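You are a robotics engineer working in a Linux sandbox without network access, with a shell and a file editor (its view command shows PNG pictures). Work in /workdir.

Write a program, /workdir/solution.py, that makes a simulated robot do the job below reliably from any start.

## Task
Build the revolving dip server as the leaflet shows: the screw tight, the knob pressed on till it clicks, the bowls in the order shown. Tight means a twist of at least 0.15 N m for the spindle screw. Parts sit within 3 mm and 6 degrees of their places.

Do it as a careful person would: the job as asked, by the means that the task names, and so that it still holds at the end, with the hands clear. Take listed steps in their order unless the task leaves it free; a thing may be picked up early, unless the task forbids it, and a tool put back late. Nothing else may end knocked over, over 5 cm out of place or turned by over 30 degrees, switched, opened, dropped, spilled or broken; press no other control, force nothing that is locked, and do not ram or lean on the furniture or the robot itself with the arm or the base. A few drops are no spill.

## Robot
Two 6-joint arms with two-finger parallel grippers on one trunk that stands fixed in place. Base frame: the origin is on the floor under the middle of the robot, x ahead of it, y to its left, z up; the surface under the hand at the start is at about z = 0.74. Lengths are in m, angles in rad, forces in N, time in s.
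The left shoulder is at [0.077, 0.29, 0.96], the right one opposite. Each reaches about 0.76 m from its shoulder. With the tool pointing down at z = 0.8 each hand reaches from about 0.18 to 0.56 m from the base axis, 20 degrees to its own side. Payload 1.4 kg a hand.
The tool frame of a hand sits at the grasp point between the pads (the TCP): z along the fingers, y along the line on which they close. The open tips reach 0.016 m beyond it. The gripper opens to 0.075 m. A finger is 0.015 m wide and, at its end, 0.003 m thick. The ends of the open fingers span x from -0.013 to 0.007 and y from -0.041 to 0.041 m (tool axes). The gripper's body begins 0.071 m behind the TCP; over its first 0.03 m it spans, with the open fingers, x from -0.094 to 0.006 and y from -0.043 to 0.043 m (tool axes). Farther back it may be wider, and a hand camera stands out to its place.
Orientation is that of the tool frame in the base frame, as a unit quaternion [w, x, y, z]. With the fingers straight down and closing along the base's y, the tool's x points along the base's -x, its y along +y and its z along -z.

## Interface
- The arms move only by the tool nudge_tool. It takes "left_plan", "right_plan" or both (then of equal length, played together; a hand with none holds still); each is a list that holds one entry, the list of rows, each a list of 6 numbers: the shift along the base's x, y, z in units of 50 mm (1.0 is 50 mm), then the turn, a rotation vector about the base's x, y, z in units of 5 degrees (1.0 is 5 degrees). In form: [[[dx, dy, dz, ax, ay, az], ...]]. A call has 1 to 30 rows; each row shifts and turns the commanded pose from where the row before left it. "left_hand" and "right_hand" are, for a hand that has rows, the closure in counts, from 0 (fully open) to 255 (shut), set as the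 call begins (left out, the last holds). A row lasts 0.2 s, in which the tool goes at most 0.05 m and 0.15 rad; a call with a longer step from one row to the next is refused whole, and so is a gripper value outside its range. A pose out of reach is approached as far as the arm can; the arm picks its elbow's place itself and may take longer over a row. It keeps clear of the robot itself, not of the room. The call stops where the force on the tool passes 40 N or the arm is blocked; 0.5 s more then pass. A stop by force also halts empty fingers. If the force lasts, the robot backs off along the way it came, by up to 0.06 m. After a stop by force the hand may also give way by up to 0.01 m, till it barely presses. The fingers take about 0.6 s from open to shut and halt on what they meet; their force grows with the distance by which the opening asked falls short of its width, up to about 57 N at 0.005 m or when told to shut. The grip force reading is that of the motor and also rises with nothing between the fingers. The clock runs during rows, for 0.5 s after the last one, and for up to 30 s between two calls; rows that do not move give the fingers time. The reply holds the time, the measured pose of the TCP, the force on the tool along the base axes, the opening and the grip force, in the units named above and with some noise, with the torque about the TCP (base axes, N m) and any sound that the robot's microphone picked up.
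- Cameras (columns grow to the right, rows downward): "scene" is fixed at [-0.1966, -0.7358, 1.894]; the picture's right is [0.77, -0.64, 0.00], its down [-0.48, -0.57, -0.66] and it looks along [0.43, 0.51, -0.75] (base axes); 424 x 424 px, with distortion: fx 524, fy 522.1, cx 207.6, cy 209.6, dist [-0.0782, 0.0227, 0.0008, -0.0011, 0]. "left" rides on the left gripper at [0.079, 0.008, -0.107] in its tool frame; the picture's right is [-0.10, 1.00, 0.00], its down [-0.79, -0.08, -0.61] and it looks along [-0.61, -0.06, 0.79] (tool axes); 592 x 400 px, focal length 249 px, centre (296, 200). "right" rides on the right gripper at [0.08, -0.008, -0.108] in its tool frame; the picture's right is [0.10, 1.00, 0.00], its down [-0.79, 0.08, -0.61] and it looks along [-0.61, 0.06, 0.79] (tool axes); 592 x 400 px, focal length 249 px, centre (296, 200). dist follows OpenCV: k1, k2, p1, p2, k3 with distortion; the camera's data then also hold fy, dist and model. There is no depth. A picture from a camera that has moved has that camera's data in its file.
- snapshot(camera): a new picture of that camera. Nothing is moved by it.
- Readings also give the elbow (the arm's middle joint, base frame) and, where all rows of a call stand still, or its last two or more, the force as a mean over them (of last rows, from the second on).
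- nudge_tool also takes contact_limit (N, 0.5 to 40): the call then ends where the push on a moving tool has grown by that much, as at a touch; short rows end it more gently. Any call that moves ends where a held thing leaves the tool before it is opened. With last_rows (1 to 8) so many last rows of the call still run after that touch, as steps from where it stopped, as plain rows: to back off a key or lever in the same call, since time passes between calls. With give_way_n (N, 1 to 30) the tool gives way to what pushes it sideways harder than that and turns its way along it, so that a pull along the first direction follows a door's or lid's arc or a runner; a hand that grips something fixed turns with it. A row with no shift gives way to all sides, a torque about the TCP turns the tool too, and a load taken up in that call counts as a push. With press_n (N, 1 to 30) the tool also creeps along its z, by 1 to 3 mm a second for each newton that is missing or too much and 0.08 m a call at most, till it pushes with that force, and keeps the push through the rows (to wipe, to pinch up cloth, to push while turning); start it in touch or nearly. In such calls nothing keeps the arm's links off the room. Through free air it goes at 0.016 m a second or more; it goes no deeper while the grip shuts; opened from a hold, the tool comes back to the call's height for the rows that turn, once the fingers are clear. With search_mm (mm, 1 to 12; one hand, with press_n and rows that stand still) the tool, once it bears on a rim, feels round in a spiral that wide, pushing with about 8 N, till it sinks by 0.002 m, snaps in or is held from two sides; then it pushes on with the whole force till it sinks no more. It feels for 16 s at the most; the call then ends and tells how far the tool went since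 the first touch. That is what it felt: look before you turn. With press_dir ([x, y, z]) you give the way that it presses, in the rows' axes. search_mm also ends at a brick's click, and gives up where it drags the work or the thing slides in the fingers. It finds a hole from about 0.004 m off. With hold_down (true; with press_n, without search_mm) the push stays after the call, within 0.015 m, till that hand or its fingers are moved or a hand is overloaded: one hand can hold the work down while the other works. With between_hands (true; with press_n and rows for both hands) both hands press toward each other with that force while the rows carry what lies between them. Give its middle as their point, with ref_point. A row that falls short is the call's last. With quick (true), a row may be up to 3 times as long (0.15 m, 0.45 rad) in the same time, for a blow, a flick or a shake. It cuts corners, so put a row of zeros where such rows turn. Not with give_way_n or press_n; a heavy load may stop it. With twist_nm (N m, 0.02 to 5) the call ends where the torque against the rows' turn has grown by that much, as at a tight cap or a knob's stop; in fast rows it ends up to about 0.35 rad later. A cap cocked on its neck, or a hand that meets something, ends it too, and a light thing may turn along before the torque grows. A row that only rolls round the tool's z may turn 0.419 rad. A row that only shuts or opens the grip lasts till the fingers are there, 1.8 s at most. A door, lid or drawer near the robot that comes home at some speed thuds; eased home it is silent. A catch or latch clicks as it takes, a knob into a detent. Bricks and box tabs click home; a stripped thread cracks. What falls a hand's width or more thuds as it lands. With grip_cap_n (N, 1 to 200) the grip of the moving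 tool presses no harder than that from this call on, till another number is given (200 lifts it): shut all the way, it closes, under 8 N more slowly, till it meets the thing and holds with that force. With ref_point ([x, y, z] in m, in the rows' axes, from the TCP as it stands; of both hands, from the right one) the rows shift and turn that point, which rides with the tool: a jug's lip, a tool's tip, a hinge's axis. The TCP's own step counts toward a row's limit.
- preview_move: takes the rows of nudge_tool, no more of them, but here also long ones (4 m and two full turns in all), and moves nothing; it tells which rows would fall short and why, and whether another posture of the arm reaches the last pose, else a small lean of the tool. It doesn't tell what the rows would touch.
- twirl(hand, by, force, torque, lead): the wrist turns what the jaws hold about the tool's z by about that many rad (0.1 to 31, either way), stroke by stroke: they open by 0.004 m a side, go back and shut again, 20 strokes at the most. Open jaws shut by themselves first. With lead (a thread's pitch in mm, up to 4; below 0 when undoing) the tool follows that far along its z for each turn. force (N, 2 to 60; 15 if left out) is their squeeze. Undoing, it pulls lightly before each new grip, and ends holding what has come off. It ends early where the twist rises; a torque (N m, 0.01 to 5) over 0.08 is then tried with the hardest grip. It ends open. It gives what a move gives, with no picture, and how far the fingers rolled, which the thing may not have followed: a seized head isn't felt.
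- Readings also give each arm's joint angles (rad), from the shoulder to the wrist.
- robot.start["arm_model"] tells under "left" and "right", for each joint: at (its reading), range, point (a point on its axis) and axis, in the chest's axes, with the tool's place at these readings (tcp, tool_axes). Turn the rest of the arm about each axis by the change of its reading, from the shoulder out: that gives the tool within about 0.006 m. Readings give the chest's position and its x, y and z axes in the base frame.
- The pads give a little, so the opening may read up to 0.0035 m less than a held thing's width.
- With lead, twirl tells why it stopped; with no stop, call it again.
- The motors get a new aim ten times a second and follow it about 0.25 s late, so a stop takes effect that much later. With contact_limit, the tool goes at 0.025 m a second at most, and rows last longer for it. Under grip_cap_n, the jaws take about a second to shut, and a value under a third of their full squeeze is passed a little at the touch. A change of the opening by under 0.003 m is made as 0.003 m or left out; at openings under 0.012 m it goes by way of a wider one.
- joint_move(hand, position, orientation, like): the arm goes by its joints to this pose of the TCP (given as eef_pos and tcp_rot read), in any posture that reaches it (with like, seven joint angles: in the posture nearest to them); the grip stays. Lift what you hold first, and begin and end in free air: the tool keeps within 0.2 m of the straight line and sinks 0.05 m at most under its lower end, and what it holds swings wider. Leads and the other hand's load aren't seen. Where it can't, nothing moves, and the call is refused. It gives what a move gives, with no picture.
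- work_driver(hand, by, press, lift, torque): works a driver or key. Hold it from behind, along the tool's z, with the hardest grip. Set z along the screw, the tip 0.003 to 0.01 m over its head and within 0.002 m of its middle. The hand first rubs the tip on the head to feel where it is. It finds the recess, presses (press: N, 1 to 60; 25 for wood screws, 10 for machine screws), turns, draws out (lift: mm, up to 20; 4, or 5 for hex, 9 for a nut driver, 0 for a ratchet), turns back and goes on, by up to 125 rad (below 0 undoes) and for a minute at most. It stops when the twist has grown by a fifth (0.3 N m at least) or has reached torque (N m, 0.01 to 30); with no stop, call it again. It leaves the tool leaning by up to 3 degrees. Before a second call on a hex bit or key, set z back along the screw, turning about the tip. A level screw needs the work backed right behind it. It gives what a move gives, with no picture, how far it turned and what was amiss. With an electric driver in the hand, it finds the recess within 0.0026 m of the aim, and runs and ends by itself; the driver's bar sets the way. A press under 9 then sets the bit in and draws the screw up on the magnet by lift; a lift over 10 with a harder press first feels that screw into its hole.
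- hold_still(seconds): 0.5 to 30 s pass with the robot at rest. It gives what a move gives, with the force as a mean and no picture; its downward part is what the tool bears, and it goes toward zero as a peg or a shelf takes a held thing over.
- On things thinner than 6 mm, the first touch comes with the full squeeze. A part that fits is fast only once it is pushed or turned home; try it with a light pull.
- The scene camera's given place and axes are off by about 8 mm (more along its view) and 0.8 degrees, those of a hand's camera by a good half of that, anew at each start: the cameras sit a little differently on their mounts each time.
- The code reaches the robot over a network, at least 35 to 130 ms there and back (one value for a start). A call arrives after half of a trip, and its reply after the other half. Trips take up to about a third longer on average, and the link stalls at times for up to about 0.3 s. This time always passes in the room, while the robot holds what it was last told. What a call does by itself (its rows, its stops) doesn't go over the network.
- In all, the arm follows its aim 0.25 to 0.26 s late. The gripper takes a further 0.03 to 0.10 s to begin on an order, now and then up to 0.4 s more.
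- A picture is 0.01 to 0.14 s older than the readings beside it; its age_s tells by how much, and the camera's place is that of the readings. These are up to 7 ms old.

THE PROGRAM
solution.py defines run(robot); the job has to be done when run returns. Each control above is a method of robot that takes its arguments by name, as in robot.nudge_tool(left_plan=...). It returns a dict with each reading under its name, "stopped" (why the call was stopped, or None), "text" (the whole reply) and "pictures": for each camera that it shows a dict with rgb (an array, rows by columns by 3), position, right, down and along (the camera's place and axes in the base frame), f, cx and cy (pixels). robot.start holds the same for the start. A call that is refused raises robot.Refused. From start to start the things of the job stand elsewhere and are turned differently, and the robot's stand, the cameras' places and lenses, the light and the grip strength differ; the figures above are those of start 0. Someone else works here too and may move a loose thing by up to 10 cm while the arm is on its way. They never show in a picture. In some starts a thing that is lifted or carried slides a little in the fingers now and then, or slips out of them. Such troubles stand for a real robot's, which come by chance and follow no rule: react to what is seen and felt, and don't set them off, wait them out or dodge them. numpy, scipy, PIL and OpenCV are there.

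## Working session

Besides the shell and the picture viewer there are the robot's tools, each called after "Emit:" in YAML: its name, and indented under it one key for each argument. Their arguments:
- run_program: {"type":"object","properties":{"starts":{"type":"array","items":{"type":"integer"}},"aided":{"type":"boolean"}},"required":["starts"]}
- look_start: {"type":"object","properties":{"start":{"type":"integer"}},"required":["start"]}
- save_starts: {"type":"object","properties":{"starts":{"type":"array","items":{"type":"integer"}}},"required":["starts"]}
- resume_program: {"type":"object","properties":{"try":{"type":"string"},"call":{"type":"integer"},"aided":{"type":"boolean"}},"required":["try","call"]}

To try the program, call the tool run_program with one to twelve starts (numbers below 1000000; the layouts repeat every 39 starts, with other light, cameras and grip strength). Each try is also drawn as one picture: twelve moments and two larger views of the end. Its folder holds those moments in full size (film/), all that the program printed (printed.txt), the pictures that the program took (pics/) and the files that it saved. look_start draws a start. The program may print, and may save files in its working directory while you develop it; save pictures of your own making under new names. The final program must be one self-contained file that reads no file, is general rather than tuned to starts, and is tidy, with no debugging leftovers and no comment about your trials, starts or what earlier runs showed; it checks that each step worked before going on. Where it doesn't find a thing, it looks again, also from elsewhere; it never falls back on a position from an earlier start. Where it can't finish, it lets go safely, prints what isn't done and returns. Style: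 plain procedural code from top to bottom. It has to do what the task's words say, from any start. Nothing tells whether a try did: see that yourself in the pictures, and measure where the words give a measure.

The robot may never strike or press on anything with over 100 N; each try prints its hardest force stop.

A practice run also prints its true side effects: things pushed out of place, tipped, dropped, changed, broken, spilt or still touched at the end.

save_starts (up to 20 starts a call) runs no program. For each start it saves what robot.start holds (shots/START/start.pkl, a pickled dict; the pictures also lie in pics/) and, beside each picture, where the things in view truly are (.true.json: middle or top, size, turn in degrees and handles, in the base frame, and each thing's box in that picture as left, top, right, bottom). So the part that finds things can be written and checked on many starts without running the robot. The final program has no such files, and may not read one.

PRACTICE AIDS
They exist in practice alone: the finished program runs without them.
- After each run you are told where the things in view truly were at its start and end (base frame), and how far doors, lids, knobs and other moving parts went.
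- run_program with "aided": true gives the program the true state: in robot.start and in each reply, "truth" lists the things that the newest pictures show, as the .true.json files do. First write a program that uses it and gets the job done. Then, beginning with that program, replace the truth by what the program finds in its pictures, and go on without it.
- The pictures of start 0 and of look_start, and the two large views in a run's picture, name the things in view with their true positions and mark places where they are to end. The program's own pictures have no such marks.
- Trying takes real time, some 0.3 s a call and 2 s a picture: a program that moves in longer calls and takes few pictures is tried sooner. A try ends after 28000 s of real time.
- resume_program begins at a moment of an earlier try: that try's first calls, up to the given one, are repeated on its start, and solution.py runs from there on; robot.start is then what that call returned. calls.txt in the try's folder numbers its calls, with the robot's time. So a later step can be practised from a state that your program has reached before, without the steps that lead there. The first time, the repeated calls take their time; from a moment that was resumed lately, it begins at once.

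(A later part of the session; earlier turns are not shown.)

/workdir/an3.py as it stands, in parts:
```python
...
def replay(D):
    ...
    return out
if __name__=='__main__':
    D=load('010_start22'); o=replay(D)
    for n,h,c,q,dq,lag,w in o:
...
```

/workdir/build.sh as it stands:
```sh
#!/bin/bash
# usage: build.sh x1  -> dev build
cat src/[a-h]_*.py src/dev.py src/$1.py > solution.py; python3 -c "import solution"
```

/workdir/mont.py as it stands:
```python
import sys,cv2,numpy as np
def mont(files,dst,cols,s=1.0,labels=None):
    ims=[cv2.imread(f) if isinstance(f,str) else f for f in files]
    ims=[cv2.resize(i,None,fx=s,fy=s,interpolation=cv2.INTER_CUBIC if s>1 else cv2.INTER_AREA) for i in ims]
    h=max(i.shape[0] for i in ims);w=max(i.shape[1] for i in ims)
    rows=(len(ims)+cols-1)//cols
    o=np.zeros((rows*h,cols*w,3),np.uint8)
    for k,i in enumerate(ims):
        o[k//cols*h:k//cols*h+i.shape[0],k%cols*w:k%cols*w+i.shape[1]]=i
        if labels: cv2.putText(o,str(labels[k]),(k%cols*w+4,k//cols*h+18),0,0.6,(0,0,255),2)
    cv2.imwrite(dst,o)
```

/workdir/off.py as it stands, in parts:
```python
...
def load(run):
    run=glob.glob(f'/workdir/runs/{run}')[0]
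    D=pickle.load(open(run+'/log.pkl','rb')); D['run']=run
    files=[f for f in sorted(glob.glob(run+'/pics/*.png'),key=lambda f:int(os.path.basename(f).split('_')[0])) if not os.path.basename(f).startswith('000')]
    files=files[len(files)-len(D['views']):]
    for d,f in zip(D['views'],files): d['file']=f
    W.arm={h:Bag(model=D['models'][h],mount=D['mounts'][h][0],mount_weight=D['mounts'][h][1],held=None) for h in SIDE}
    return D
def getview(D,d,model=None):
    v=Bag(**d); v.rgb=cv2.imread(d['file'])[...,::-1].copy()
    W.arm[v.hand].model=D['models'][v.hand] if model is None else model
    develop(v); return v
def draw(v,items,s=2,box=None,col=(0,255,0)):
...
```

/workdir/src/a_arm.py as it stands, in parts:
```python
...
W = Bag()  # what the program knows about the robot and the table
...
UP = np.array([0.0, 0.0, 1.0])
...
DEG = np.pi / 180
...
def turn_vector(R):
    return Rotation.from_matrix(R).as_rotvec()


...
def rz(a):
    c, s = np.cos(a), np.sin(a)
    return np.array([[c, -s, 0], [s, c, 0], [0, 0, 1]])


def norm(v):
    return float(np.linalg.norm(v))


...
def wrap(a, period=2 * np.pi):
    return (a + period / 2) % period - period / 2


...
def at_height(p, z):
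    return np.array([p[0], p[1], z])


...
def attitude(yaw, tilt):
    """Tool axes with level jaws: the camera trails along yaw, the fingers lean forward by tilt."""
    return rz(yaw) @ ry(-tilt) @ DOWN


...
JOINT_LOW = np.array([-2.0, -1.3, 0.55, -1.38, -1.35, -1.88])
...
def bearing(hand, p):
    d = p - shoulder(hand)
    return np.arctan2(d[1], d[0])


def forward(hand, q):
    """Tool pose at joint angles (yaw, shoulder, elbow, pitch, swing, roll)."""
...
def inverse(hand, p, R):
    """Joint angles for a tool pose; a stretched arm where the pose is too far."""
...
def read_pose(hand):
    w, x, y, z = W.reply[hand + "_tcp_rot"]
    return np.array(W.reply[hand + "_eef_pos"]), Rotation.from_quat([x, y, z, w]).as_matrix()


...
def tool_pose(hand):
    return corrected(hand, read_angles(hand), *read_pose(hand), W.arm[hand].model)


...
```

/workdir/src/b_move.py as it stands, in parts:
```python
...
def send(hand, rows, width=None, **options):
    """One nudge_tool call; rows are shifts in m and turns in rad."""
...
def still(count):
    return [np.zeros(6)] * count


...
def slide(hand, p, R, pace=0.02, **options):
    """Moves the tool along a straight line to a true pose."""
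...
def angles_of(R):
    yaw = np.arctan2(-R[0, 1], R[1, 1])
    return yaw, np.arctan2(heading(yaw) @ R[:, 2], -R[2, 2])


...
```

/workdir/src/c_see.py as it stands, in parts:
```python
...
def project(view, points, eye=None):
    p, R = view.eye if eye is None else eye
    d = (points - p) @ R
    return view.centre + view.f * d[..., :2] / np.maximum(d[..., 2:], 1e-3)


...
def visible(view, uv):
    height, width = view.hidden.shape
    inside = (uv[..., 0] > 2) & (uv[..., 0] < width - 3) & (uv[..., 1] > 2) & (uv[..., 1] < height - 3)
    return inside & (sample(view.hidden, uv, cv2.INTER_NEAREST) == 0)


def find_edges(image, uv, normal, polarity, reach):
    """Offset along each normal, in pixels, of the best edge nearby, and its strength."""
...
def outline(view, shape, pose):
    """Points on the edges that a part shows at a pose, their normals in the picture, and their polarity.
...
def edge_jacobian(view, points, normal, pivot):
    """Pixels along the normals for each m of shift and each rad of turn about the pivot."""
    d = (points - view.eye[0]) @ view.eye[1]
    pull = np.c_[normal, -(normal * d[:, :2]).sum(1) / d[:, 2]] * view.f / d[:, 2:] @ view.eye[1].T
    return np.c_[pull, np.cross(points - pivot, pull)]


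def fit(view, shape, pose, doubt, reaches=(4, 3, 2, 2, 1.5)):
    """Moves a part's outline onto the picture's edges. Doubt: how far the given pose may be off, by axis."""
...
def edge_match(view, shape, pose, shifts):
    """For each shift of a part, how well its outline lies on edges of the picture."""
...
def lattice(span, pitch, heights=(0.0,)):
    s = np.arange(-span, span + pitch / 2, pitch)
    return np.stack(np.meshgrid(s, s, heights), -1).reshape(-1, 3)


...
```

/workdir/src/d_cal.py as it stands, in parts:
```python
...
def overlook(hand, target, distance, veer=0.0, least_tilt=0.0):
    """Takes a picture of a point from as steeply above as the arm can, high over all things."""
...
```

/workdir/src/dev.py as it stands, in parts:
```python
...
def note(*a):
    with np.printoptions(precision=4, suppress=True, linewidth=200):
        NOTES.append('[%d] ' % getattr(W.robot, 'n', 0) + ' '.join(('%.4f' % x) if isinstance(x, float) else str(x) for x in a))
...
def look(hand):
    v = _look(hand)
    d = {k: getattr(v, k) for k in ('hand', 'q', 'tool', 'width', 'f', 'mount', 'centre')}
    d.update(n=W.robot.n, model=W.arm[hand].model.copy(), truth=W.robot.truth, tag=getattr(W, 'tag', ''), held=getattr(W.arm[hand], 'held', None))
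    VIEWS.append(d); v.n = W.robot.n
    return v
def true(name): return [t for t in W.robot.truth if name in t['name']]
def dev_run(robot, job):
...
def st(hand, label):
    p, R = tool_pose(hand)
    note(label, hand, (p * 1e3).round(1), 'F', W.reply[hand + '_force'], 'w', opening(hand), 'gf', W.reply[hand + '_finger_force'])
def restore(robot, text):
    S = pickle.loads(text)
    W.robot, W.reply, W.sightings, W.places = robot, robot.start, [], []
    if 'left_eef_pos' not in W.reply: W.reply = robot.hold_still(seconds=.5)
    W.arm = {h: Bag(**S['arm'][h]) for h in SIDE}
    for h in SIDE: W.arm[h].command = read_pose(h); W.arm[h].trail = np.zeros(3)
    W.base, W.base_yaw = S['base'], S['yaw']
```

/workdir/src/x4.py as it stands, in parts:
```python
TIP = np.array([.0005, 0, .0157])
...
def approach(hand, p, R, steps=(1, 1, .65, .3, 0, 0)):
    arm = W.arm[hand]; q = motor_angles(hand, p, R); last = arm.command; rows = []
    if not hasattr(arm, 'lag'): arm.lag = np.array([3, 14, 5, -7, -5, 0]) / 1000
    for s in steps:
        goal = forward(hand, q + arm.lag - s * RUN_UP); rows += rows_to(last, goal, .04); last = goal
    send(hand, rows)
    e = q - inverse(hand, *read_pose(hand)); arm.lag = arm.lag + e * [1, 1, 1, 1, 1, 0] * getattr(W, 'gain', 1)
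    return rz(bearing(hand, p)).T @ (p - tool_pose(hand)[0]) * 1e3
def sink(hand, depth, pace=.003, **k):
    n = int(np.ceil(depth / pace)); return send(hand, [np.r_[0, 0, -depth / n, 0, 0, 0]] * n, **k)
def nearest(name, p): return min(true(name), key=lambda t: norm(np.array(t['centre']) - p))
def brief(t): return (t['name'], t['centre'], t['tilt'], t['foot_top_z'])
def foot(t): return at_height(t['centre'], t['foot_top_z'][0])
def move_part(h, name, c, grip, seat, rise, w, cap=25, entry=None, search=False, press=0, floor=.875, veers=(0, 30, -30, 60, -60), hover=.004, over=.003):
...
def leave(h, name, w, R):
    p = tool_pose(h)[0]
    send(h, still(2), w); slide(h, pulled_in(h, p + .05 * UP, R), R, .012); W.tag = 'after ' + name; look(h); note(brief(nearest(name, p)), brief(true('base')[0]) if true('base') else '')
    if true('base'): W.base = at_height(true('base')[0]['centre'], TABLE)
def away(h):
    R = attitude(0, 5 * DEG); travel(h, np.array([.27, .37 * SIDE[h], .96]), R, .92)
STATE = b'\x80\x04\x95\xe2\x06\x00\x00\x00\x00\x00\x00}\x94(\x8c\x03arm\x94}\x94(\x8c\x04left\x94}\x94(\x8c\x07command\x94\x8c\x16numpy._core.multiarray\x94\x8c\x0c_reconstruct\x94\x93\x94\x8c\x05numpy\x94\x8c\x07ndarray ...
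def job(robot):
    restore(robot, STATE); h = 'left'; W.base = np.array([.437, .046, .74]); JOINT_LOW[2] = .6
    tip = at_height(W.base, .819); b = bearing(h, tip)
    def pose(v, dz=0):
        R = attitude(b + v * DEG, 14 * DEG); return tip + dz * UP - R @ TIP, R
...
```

View /workdir/v/a.png

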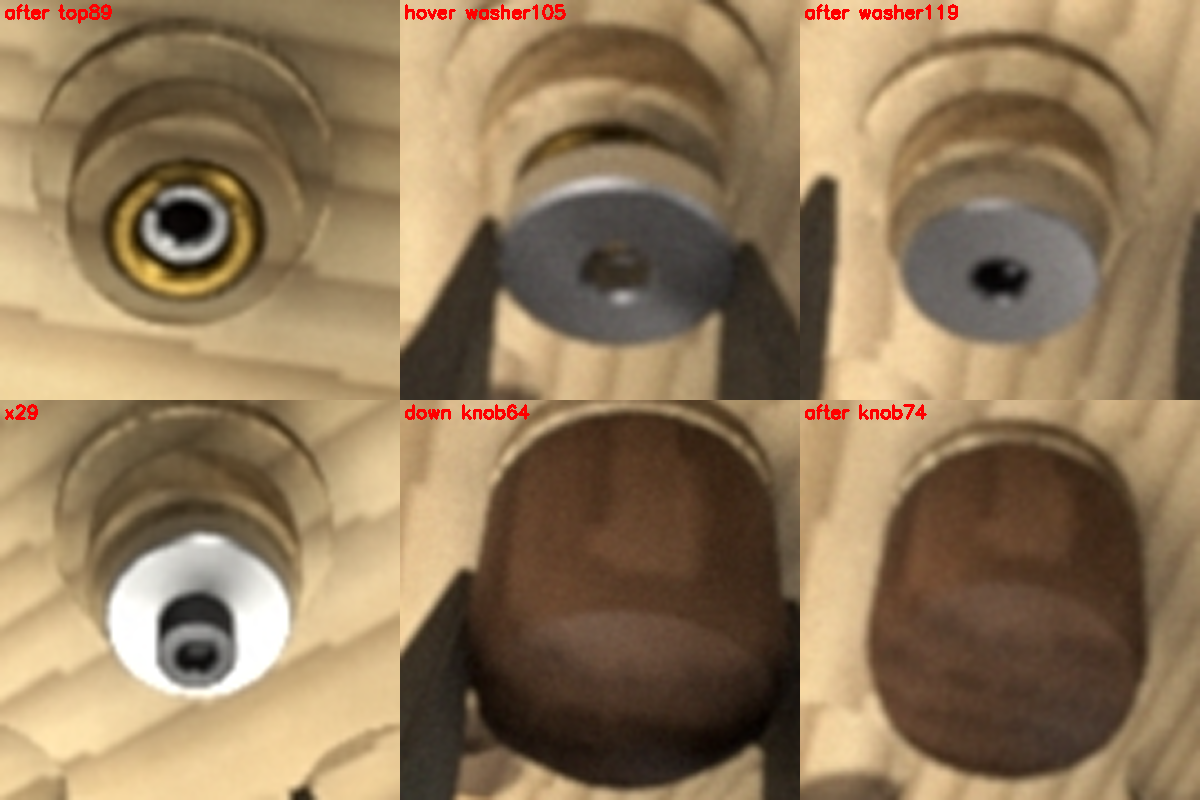

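```bash
cd /workdir && cat src/xlib.py src/state22.py > src/x4.py; cat >> src/x4.py <<'E'
def job(robot):
    restore(robot, STATE); h = 'left'; W.base = np.array([.437, .046, .74]); JOINT_LOW[2] = .6
    tip = at_height(W.base, .819); b = bearing(h, tip)
    def pose(v, dz=0):
        R = attitude(b + v * DEG, 14 * DEG); return tip + dz * UP - R @ TIP, R
    def yaws(): W.tag = 'x'; look(h); return [t['yaw'] for t in true('screw') + true('base')]
    W.gain = .7; approach(h, *pose(60, .014)); approach(h, *pose(60, .014)); note(yaws())
    e = approach(h, *pose(60, .010)); sink(h, .010 - e[2] / 1000)
    send(h, still(1), 0, grip_cap_n=200)
    for tw in (.3, .3):
        p, R = tool_pose(h); t0 = W.reply['t']
        send(h, [np.r_[0, 0, 0, 0, 0, -6 * DEG]] * 15, twist_nm=tw, ref_point=[float(v) for v in R @ TIP])
        note(tw, 'turned', wrap(angles_of(tool_pose(h)[1])[0] - angles_of(R)[0]) / DEG, W.reply['t'] - t0, W.reply[h + '_wrist_torque'], yaws())
    send(h, still(1), .024); p, R = tool_pose(h); slide(h, p + .05 * UP, R); note(yaws()); away(h); JOINT_LOW[2] = .8
    h = 'right'
    R = move_part(h, 'knob', np.array([.432, -.183, .749]), .018, at_height(W.base, .794), .045, .07, cap=57, entry=.824, floor=.86)
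    total = 0
    for k in range(9):
        sink(h, .005, .0025); total += .005; st(h, 'pressed %d' % k)
        if W.reply['stopped']: total = 0; break
        if W.reply[h + '_force'][2] > 32: break
    look(h); note(brief(true('knob')[0]))
    if total: send(h, [np.r_[0, 0, total / 4, 0, 0, 0]] * 4); st(h, 'unloaded')
    send(h, [np.r_[0, 0, .004, 0, 0, 0]] * 4); st(h, 'pulled'); look(h); note(brief(true('knob')[0]))
    send(h, [np.r_[0, 0, -.004, 0, 0, 0]] * 3)
    leave(h, 'knob', .07, R)
    for v in (-40, 0, 40): overlook(h, at_height(W.base, .79), .22, v * DEG)
def run(robot): dev_run(robot, job)
E
./build.sh x4
```

```text
(no output)
```

Emit:
resume_program:
  try: "014_start22"
  call: 534
  aided: true

```text
start 22: the program ran to its end; ended at 952 s after 72 calls; force stops 0; side effects: none; picture: runs/016_start22/film.png
truly, at the start (base frame, m): server base middle [0.436, 0.046, 0.772], turned -74.0 degrees; ball glide middle [0.372, 0.389, 0.759], turned 95.0 degrees; ball glide middle [0.336, 0.387, 0.759], turned -89.0 degrees; ball glide middle [0.337, 0.329, 0.759], turned -89.0 degrees; ball glide middle [0.347, 0.281, 0.759], turned -168.0 degrees; ball glide middle [0.336, 0.244, 0.759], turned -5.0 degrees; ball glide middle [0.395, 0.213, 0.759], turned -89.0 degrees; spindle bush middle [0.331, -0.185, 0.772], turned 38.0 degrees; server top middle [0.554, 0.383, 0.765], turned 84.0 degrees; stepped washer middle [0.307, -0.271, 0.759], turned -82.0 degrees; walnut dip bowl middle [0.476, -0.283, 0.764], turned -82.0 degrees; cherry dip bowl middle [0.482, -0.386, 0.764], turned 54.0 degrees; purpleheart dip bowl middle [0.513, -0.153, 0.764], turned -18.0 degrees; oak dip bowl middle [0.352, -0.42, 0.764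], turned -78.0 degrees; padauk dip bowl middle [0.56, -0.271, 0.764], turned -82.0 degrees; spindle screw middle [0.317, -0.34, 0.762], turned -82.0 degrees
truly, at the end (base frame, m): server base middle [0.437, 0.046, 0.772], turned -75.0 degrees; server top middle [0.437, 0.046, 0.791], turned 38.0 degrees; stepped washer middle [0.437, 0.046, 0.81], turned -142.0 degrees; walnut dip bowl middle [0.475, -0.283, 0.764], turned -82.0 degrees; cherry dip bowl middle [0.482, -0.387, 0.764], turned 55.0 degrees; purpleheart dip bowl middle [0.512, -0.154, 0.764], turned -18.0 degrees; oak dip bowl middle [0.352, -0.421, 0.764], turned -78.0 degrees; padauk dip bowl middle [0.559, -0.271, 0.764], turned -82.0 degrees; spindle screw middle [0.437, 0.046, 0.809], turned 108.0 degrees; dome knob middle [0.437, 0.046, 0.814], turned 163.0 degrees; first server parts board middle [0.475, 0.332, 0.744], turned -89.0 degrees; second server parts board middle [0.435, -0.284, 0.764], turned -82.0 degrees; leaflet middle [0.781, -0.021, 0.873], turned -95.0 degrees; blue tee hex key middle [0.395, -0.341, 0.797], turned -82.0 degrees; finishing pyramid middle [0.519, 0.707, 0.9], turned 90.0 degrees
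```

```bash
cd /workdir; cut -c1-200 runs/016*/notes.txt | sed -n '1,7p;19,60p'; tail -1 runs/016*/calls.txt
```

```text
[4] [160.0, -75.0]
[8] nudge_tool stopped in row 14 (left hand): the torque grew by the amount asked []
[10] 0.3000 turned -77.0423 6.8000 [-0.02, 0.08, -0.01] [112.0, -75.0]
[11] nudge_tool stopped in row 3 (left hand): the torque grew by the amount asked []
[13] 0.3000 turned -7.5067 1.3000 [-0.01, 0.11, 0.04] [108.0, -75.0]
[17] [108.0, -75.0]
[18] ---- knob tilt 17.5000
[41] lowered right [433.1  47.1 828.7] F [0.0, -0.3, 2.0] w 0.0467 gf 57.0000
[43] ('dome knob', [0.437, 0.046, 0.816], 1, [0.794, 0.837]) aim [434.1933  47.2573 858.75  ]
[44] pressed 0 right [433.1  47.2 828.6] F [2.7, 0.9, 5.7] w 0.0467 gf 56.4000
[45] pressed 1 right [433.   47.5 828.3] F [1.4, 1.5, 9.5] w 0.0467 gf 56.7000
[46] pressed 2 right [433.2  47.4 828.2] F [1.3, 2.9, 10.1] w 0.0467 gf 57.2000
[47] pressed 3 right [433.2  47.4 827.9] F [1.7, 0.6, 11.3] w 0.0467 gf 57.4000
[48] pressed 4 right [433.   47.4 827.7] F [1.3, 0.4, 13.4] w 0.0467 gf 57.1000
[49] pressed 5 right [433.   47.3 827.4] F [-0.1, 0.1, 14.1] w 0.0467 gf 56.8000
[50] pressed 6 right [433.   47.2 827.3] F [0.0, -0.6, 16.3] w 0.0467 gf 57.7000
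[51] nudge_tool None ['heard: snap']
[51] pressed 7 right [432.7  47.  825.9] F [-0.9, -2.6, 17.2] w 0.0467 gf 57.7000
[52] pressed 8 right [432.6  47.2 825.6] F [-2.9, -3.8, 17.7] w 0.0467 gf 56.7000
[54] ('dome knob', [0.437, 0.046, 0.814], 0, [0.793, 0.836])
[55] unloaded right [433.1  47.  827.7] F [-5.7, -6.4, 0.4] w 0.0467 gf 57.2000
[56] pulled right [433.4  47.1 828.4] F [-4.0, -3.3, -5.0] w 0.0467 gf 56.7000
[58] ('dome knob', [0.437, 0.046, 0.814], 0, [0.793, 0.836])
[63] ('dome knob', [0.437, 0.046, 0.814], 0, [0.793, 0.836]) ('server base', [0.437, 0.046, 0.772], 0, [0.74, 0.804])
[72] real time 147.2500
606 952.0 s snapshot
```

```bash
cd /workdir
cat > an4.py <<'E'
from an3 import *
def jac(h,q):
    p,R=forward(h,q); J=np.zeros((6,6))
    for j in range(6):
        d=np.zeros(6); d[j]=1e-5; p1,R1=forward(h,q+d); J[:,j]=np.r_[p1-p,turn_vector(R1@R.T)]/1e-5
    return J
rows=[]
for run in ('009_start22','010_start22'):
    D=load(run); o=replay(D); L={e['n']:e for e in D['log']}
    for n,h,c,q,dq,lag,w in o:
        if q[2]<.8 or (run[2]=='9' and n>60) or n>294: continue
        r=L[n]['r']; tau=-jac(h,q).T@np.r_[r[h+'_force'],r[h+'_wrist_torque']]; rows.append(np.r_[lag,tau])
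X=np.array(rows)
for j in range(6):
    A=np.c_[X[:,j],np.ones(len(X))]; k=np.linalg.lstsq(A,X[:,6+j],rcond=None)[0]; print(j,k,np.corrcoef(X[:,j],X[:,6+j])[0,1].round(2))
D=load('016_start22'); W.reply=D['log'][0]['r']
L={e['n']:e for e in D['log']}
W.reply=L[42]['r']; h='right'; p0,R0=read_pose(h); q0=inverse(h,p0,R0); t0=-jac(h,q0).T@np.r_[W.reply['right_force'],W.reply['right_wrist_torque']]
for i,n in enumerate(range(44,53)):
    W.reply=L[n]['r']; q=inverse(h,*read_pose(h)); c=inverse(h,p0-[0,0,.005*(i+1)],R0)
    tau=-jac(h,q).T@np.r_[W.reply['right_force'],W.reply['right_wrist_torque']]
    print(n,((c-q)*1e3).round(),(tau-t0).round(2))
E
python3 an4.py
```

```text
0 [16.0431 -0.0056] 0.26
1 [ 8.9498 -0.1028] 0.18
2 [50.1809 -0.0878] 0.54
3 [-6.799  -0.1955] -0.08
4 [ 2.2729 -0.0018] 0.13
5 [5.0634 0.0043] 0.41
44 [ -0.   4.  12. -16.   0.   0.] [ 0.87  0.98  1.11  0.67  0.32 -0.04]
45 [ -1.   8.  23. -31.   0.   1.] [ 0.15  2.75  1.97  0.61  0.05 -0.02]
46 [ -1.  15.  29. -42.   1.   2.] [-0.38  3.15  2.37  0.83 -0.15  0.07]
47 [ -0.  24.  31. -51.   0.   2.] [ 0.61  3.52  2.31  0.52  0.23 -0.05]
48 [  0.  31.  37. -63.  -2.   2.] [ 0.54  4.5   2.77  0.48  0.2  -0.05]
49 [ -0.  40.  40. -73.  -1.   2.] [0.21 4.67 2.6  0.19 0.08 0.01]
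50 [  0.  47.  47. -87.  -1.   2.] [ 0.47  5.73  3.13  0.2   0.22 -0.06]
51 [  0.  58.  41. -89.  -2.   2.] [ 0.9   5.89  2.79 -0.26  0.14 -0.06]
52 [   1.   66.   45. -100.   -4.    1.] [ 0.72  5.79  2.24 -0.82  0.07  0.01]
```

```bash
cd /workdir
cat > an2.py <<'E'
from off import *
ims=[];lab=[]
def crop(D,d,P,half=36):
    v=getview(D,d,d['model']); u=project(v,np.array(P)); im=cv2.imread(d['file']); im=cv2.copyMakeBorder(im,90,90,90,90,0)
    x,y=int(u[0])+90,int(u[1])+90
    ims.append(cv2.resize(im[y-half:y+half,x-half:x+half],(300,300),interpolation=cv2.INTER_CUBIC)); lab.append(d['tag']+str(d['n']))
for run,tags in (('011_start22',('pre glide','held glide','pre bush','held bush','pre washer','held washer')),('012_start22',('pre screw','held screw')),('015_start22',('pre knob',))):
    D=load(run)
    for d in D['views']:
        if d['tag'] in tags:
            v=getview(D,d,d['model']); t=min([t for t in d['truth'] if d['tag'].split()[1] in t['name']],key=lambda t:norm(t['centre']-v.grip[0]))
            crop(D,d,t['centre'],55 if 'knob' in d['tag'] else 36)
            if d['tag']=='pre screw':
                crop(D,d,[.352,-.42,.764],55)
            if d['tag']=='pre knob':
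                crop(D,d,[.476,-.283,.764],55); crop(D,d,[.307,-.271,.754],40)
mont(ims,'v/a.png',4,1.0,lab)
E
python3 an2.py
```

```text
(no output)
```

View /workdir/v/a.png

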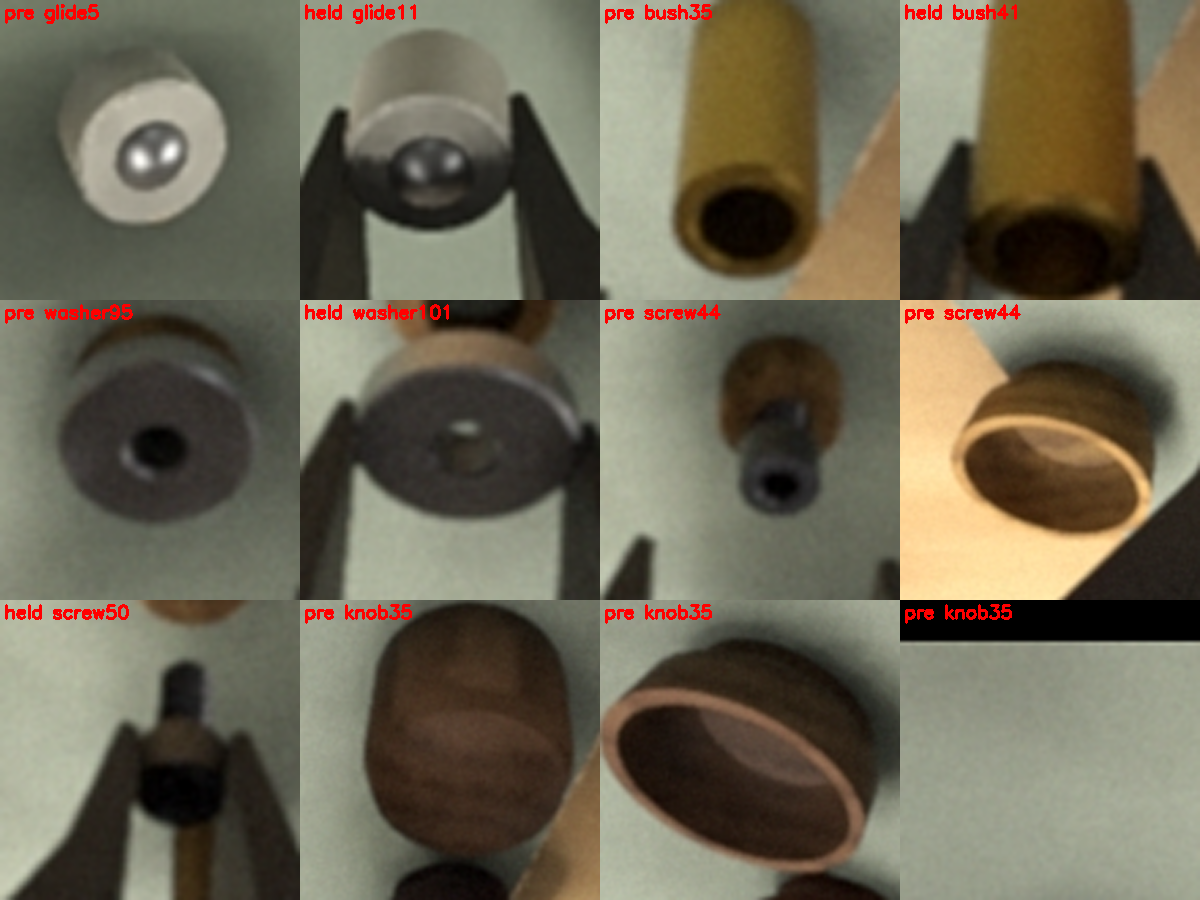

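```bash
cd /workdir && cat > shp.py <<'E'
from off import *
def glide(a): return Bag(bodies=[[(a[0],0),(a[0],a[1])]],rings=[(0,0,a[0],a[1],0,False),(0,0,a[2],a[3],0,False)],polarity=0)
def bush(a): return Bag(bodies=[[(a[0],0),(a[0],a[1])]],rings=[(0,0,a[2],a[1],1,False)],polarity=0)
def washer(a): return Bag(bodies=[[(a[0],a[1]),(a[0],.009)]],rings=[(0,0,a[0],.009,0,False),(0,0,a[2],.009,0,False)],polarity=0)
def screw(a): return Bag(bodies=[[(a[0],a[2]),(a[0],.026)],[(a[1],a[3]),(a[1],a[2])]],rings=[],polarity=1)
def knob(a): return Bag(bodies=[[(a[0],0),(a[0],a[1]),(a[2],a[3]),(a[4],.0425)]],rings=[],polarity=1)
def bowl(a): return Bag(bodies=[[(a[3],a[4]),(a[0],a[2]),(a[0],.030)],[(a[5],0),(a[5],a[4])]],rings=[(0,0,a[1],.030,1,False)],polarity=1)
def top(a): return Bag(bodies=[],rings=[(0,0,.115,a[0],0,False)]+[(a[1]*np.cos(k*.4*np.pi),a[1]*np.sin(k*.4*np.pi),a[2],a[0],0,False) for k in range(5)]+[(0,0,a[3],a[4],0,False),(0,0,a[5],a[6],1,False)],polarity=0)
S={'glide':(glide,[.01075,.018,.005,.019]),'bush':(bush,[.01075,.046,.0072]),'washer':(washer,[.015,.003,.0045]),'screw':(screw,[.0065,.004,.018,0]),
   'knob':(knob,[.024,.033,.016,.040,.004]),'bowl':(bowl,[.027,.024,.018,.024,.006,.018]),'top':(top,[.014,.078,.02,.024,.018,.011,.031])}
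def cases(name,runs):
    out=[]
    for run in runs:
        D=load(run)
        for d in D['views']:
            if d['tag'] in ('begin','cal','find',''): continue
            v=None
            for t in d['truth']:
                if name not in t['name'] or t['tilt']>5 or (name=='bush' and t['foot_top_z'][0]>.755 and t['foot_top_z'][0]<.8): continue
                if name in('glide','screw','washer') and abs(t['centre'][0]-.436)<.09 and abs(t['centre'][1]-.046)<.09 and 'hover' not in d['tag']: continue
                v=v or getview(D,d,d['model']); c=np.array(t['centre']); u=project(v,c[None])
                if norm(c-v.eye[0])<(.3 if name in('top','bowl','knob') else .2) and visible(v,u)[0] and 30<u[0,1] and 60<u[0,0]<530:
                    out.append([v,(at_height(c,c[2]-t['size'][2]/2),rz(t['yaw']*DEG))])
    return out
def shapefit(name,runs,show=8):
    f,a=S[name]; a=np.array(a,float); a0=a.copy(); C=cases(name,runs)[:60]
    for c in C:
        v,(p,R)=c; sh=lattice(.008,.001); best=[]
        for k in (np.arange(0,72,3) if name=='top' else [0]):
            m=edge_match(v,f(a),(p,R@rz(k*DEG)),sh); best.append((m.max(),k,sh[m.argmax()]))
        _,k,s=max(best,key=lambda b:b[0]); c[1]=(p+s,R@rz(k*DEG)); c.append(c[1]); c.append(k)
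    if name=='top': print([c[3] for c in C])
    doubt=np.array([.004,.004,.0015,.01,.01,.05])
    for it in range(7):
        H=np.eye(len(a))/.003**2; g=(a0-a)/.003**2; sc=[]
        for c in C:
            v=c[0]; r=fit(v,f(a),c[2],doubt,(3,2,2)); c[1]=(r.p,r.R); sc.append(r.score)
            if r.score<.35: continue
            P,N,pol=outline(v,f(a),c[1]); uv=project(v,P); off,st=find_edges(v.image,uv,N,pol,2.5)
            J=edge_jacobian(v,P,N,r.p); Js=[]
            for i in range(len(a)):
                ds=[]
                for sg in (1,-1):
                    b=a.copy(); b[i]+=sg*.0004; u2=project(v,outline(v,f(b),c[1])[0]); k=np.linalg.norm(uv[:,None]-u2,axis=2).argmin(1); ds.append(((u2[k]-uv)*N).sum(1))
                Js.append((ds[0]-ds[1])/.0008)
            Js=np.array(Js).T; w=np.clip(st/.04,0,1)/(1+(off/.7)**2)/.5**2
            A=(J.T*w)@J+np.diag(1/doubt**2); B=(J.T*w)@Js; gp=(J.T*w)@off-np.r_[r.p-c[2][0],turn_vector(r.R@c[2][1].T)]/doubt**2
            H+=(Js.T*w)@Js-B.T@np.linalg.solve(A,B); g+=(Js.T*w)@off-B.T@np.linalg.solve(A,gp)
        a=a+np.linalg.solve(H,g)
    print(name,len(C),(a*1e3).round(2),'sd',(np.sqrt(np.diag(np.linalg.inv(H)))*1e3).round(2),'score',np.percentile(sc,[10,50,90]).round(2))
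    ims=[]
    for c in C[::max(1,len(C)//show)][:show]:
        u=project(c[0],outline(c[0],f(a),c[1])[0]); m=(u.max(0)+u.min(0))/2; h=(u.max(0)-u.min(0)).max()/2+6
        ims.append(cv2.resize(draw(c[0],[(f(a),c[1])],300/(2*h),(m[0]-h,m[1]-h,m[0]+h,m[1]+h)),(300,300)))
    return ims
if __name__=='__main__':
    R=['009_start22','010_start22','011_start22','012_start22','015_start22','016_start22']; ims=[]
    for n in S: ims+=shapefit(n,R[:3] if n=='glide' else R[1:],2 if n in('bush','washer','screw','glide') else 4)
    mont(ims,'v/a.png',4,1.0)
E
time python3 shp.py
```

```text
glide 60 [10.96 16.56  5.29 17.39] sd [0.02 0.05 0.01 0.05] score [0.75 0.86 0.94]
bush 7 [10.56 44.89  6.85] sd [0.05 0.21 0.05] score [0.85 0.9  0.96]
washer 15 [14.22  0.9   4.05] sd [0.06 0.08 0.04] score [0.28 0.72 0.86]
screw 12 [ 6.23  3.68 19.08 -1.68] sd [0.1  0.05 0.43 0.3 ] score [0.18 0.36 0.75]
knob 25 [23.76 32.59 16.65 39.01  4.  ] sd [0.05 0.08 0.2  0.16 3.  ] score [0.79 0.85 0.95]
bowl 29 [25.2  23.07 16.61 20.71  4.01 17.21] sd [0.05 0.04 0.12 0.07 0.03 0.08] score [0.52 0.66 0.79]
[np.int64(54), np.int64(54), np.int64(54), np.int64(54), np.int64(54), np.int64(54), np.int64(54), np.int64(54), np.int64(54), np.int64(54), np.int64(54), np.int64(54), np.int64(54), np.int64(54), np.int64(54), np.int64(54), np.int64(54), np.int64(54), np.int64(54), np.int64(54), np.int64(54), np.int64(54), np.int64(54), np.int64(54), np.int64(54), np.int64(54), np.int64(54), np.int64(54), np.int64(57), np.int64(54), np.int64(57), np.int64(57), np.int64(54), np.int64(54), np.int64(54), np.int64(54), np.int64(54), np.int64(54), np.int64(54), np.int64(54), np.int64(54), np.int64(54), np.int64(54), np.int64(54), np.int64(54), np.int64(54), np.int64(54), np.int64(54), np.int64(57), np.int64(54), np.int64(54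), np.int64(54), np.int64(54)]
top 53 [12.48 79.96 21.44 23.88 17.69 11.16 30.89] sd [0.13 0.01 0.   0.01 0.13 0.02 0.13] score [0.48 0.74 0.8 ]
real	0m49.229s
user	0m47.261s
sys	0m2.722s
```

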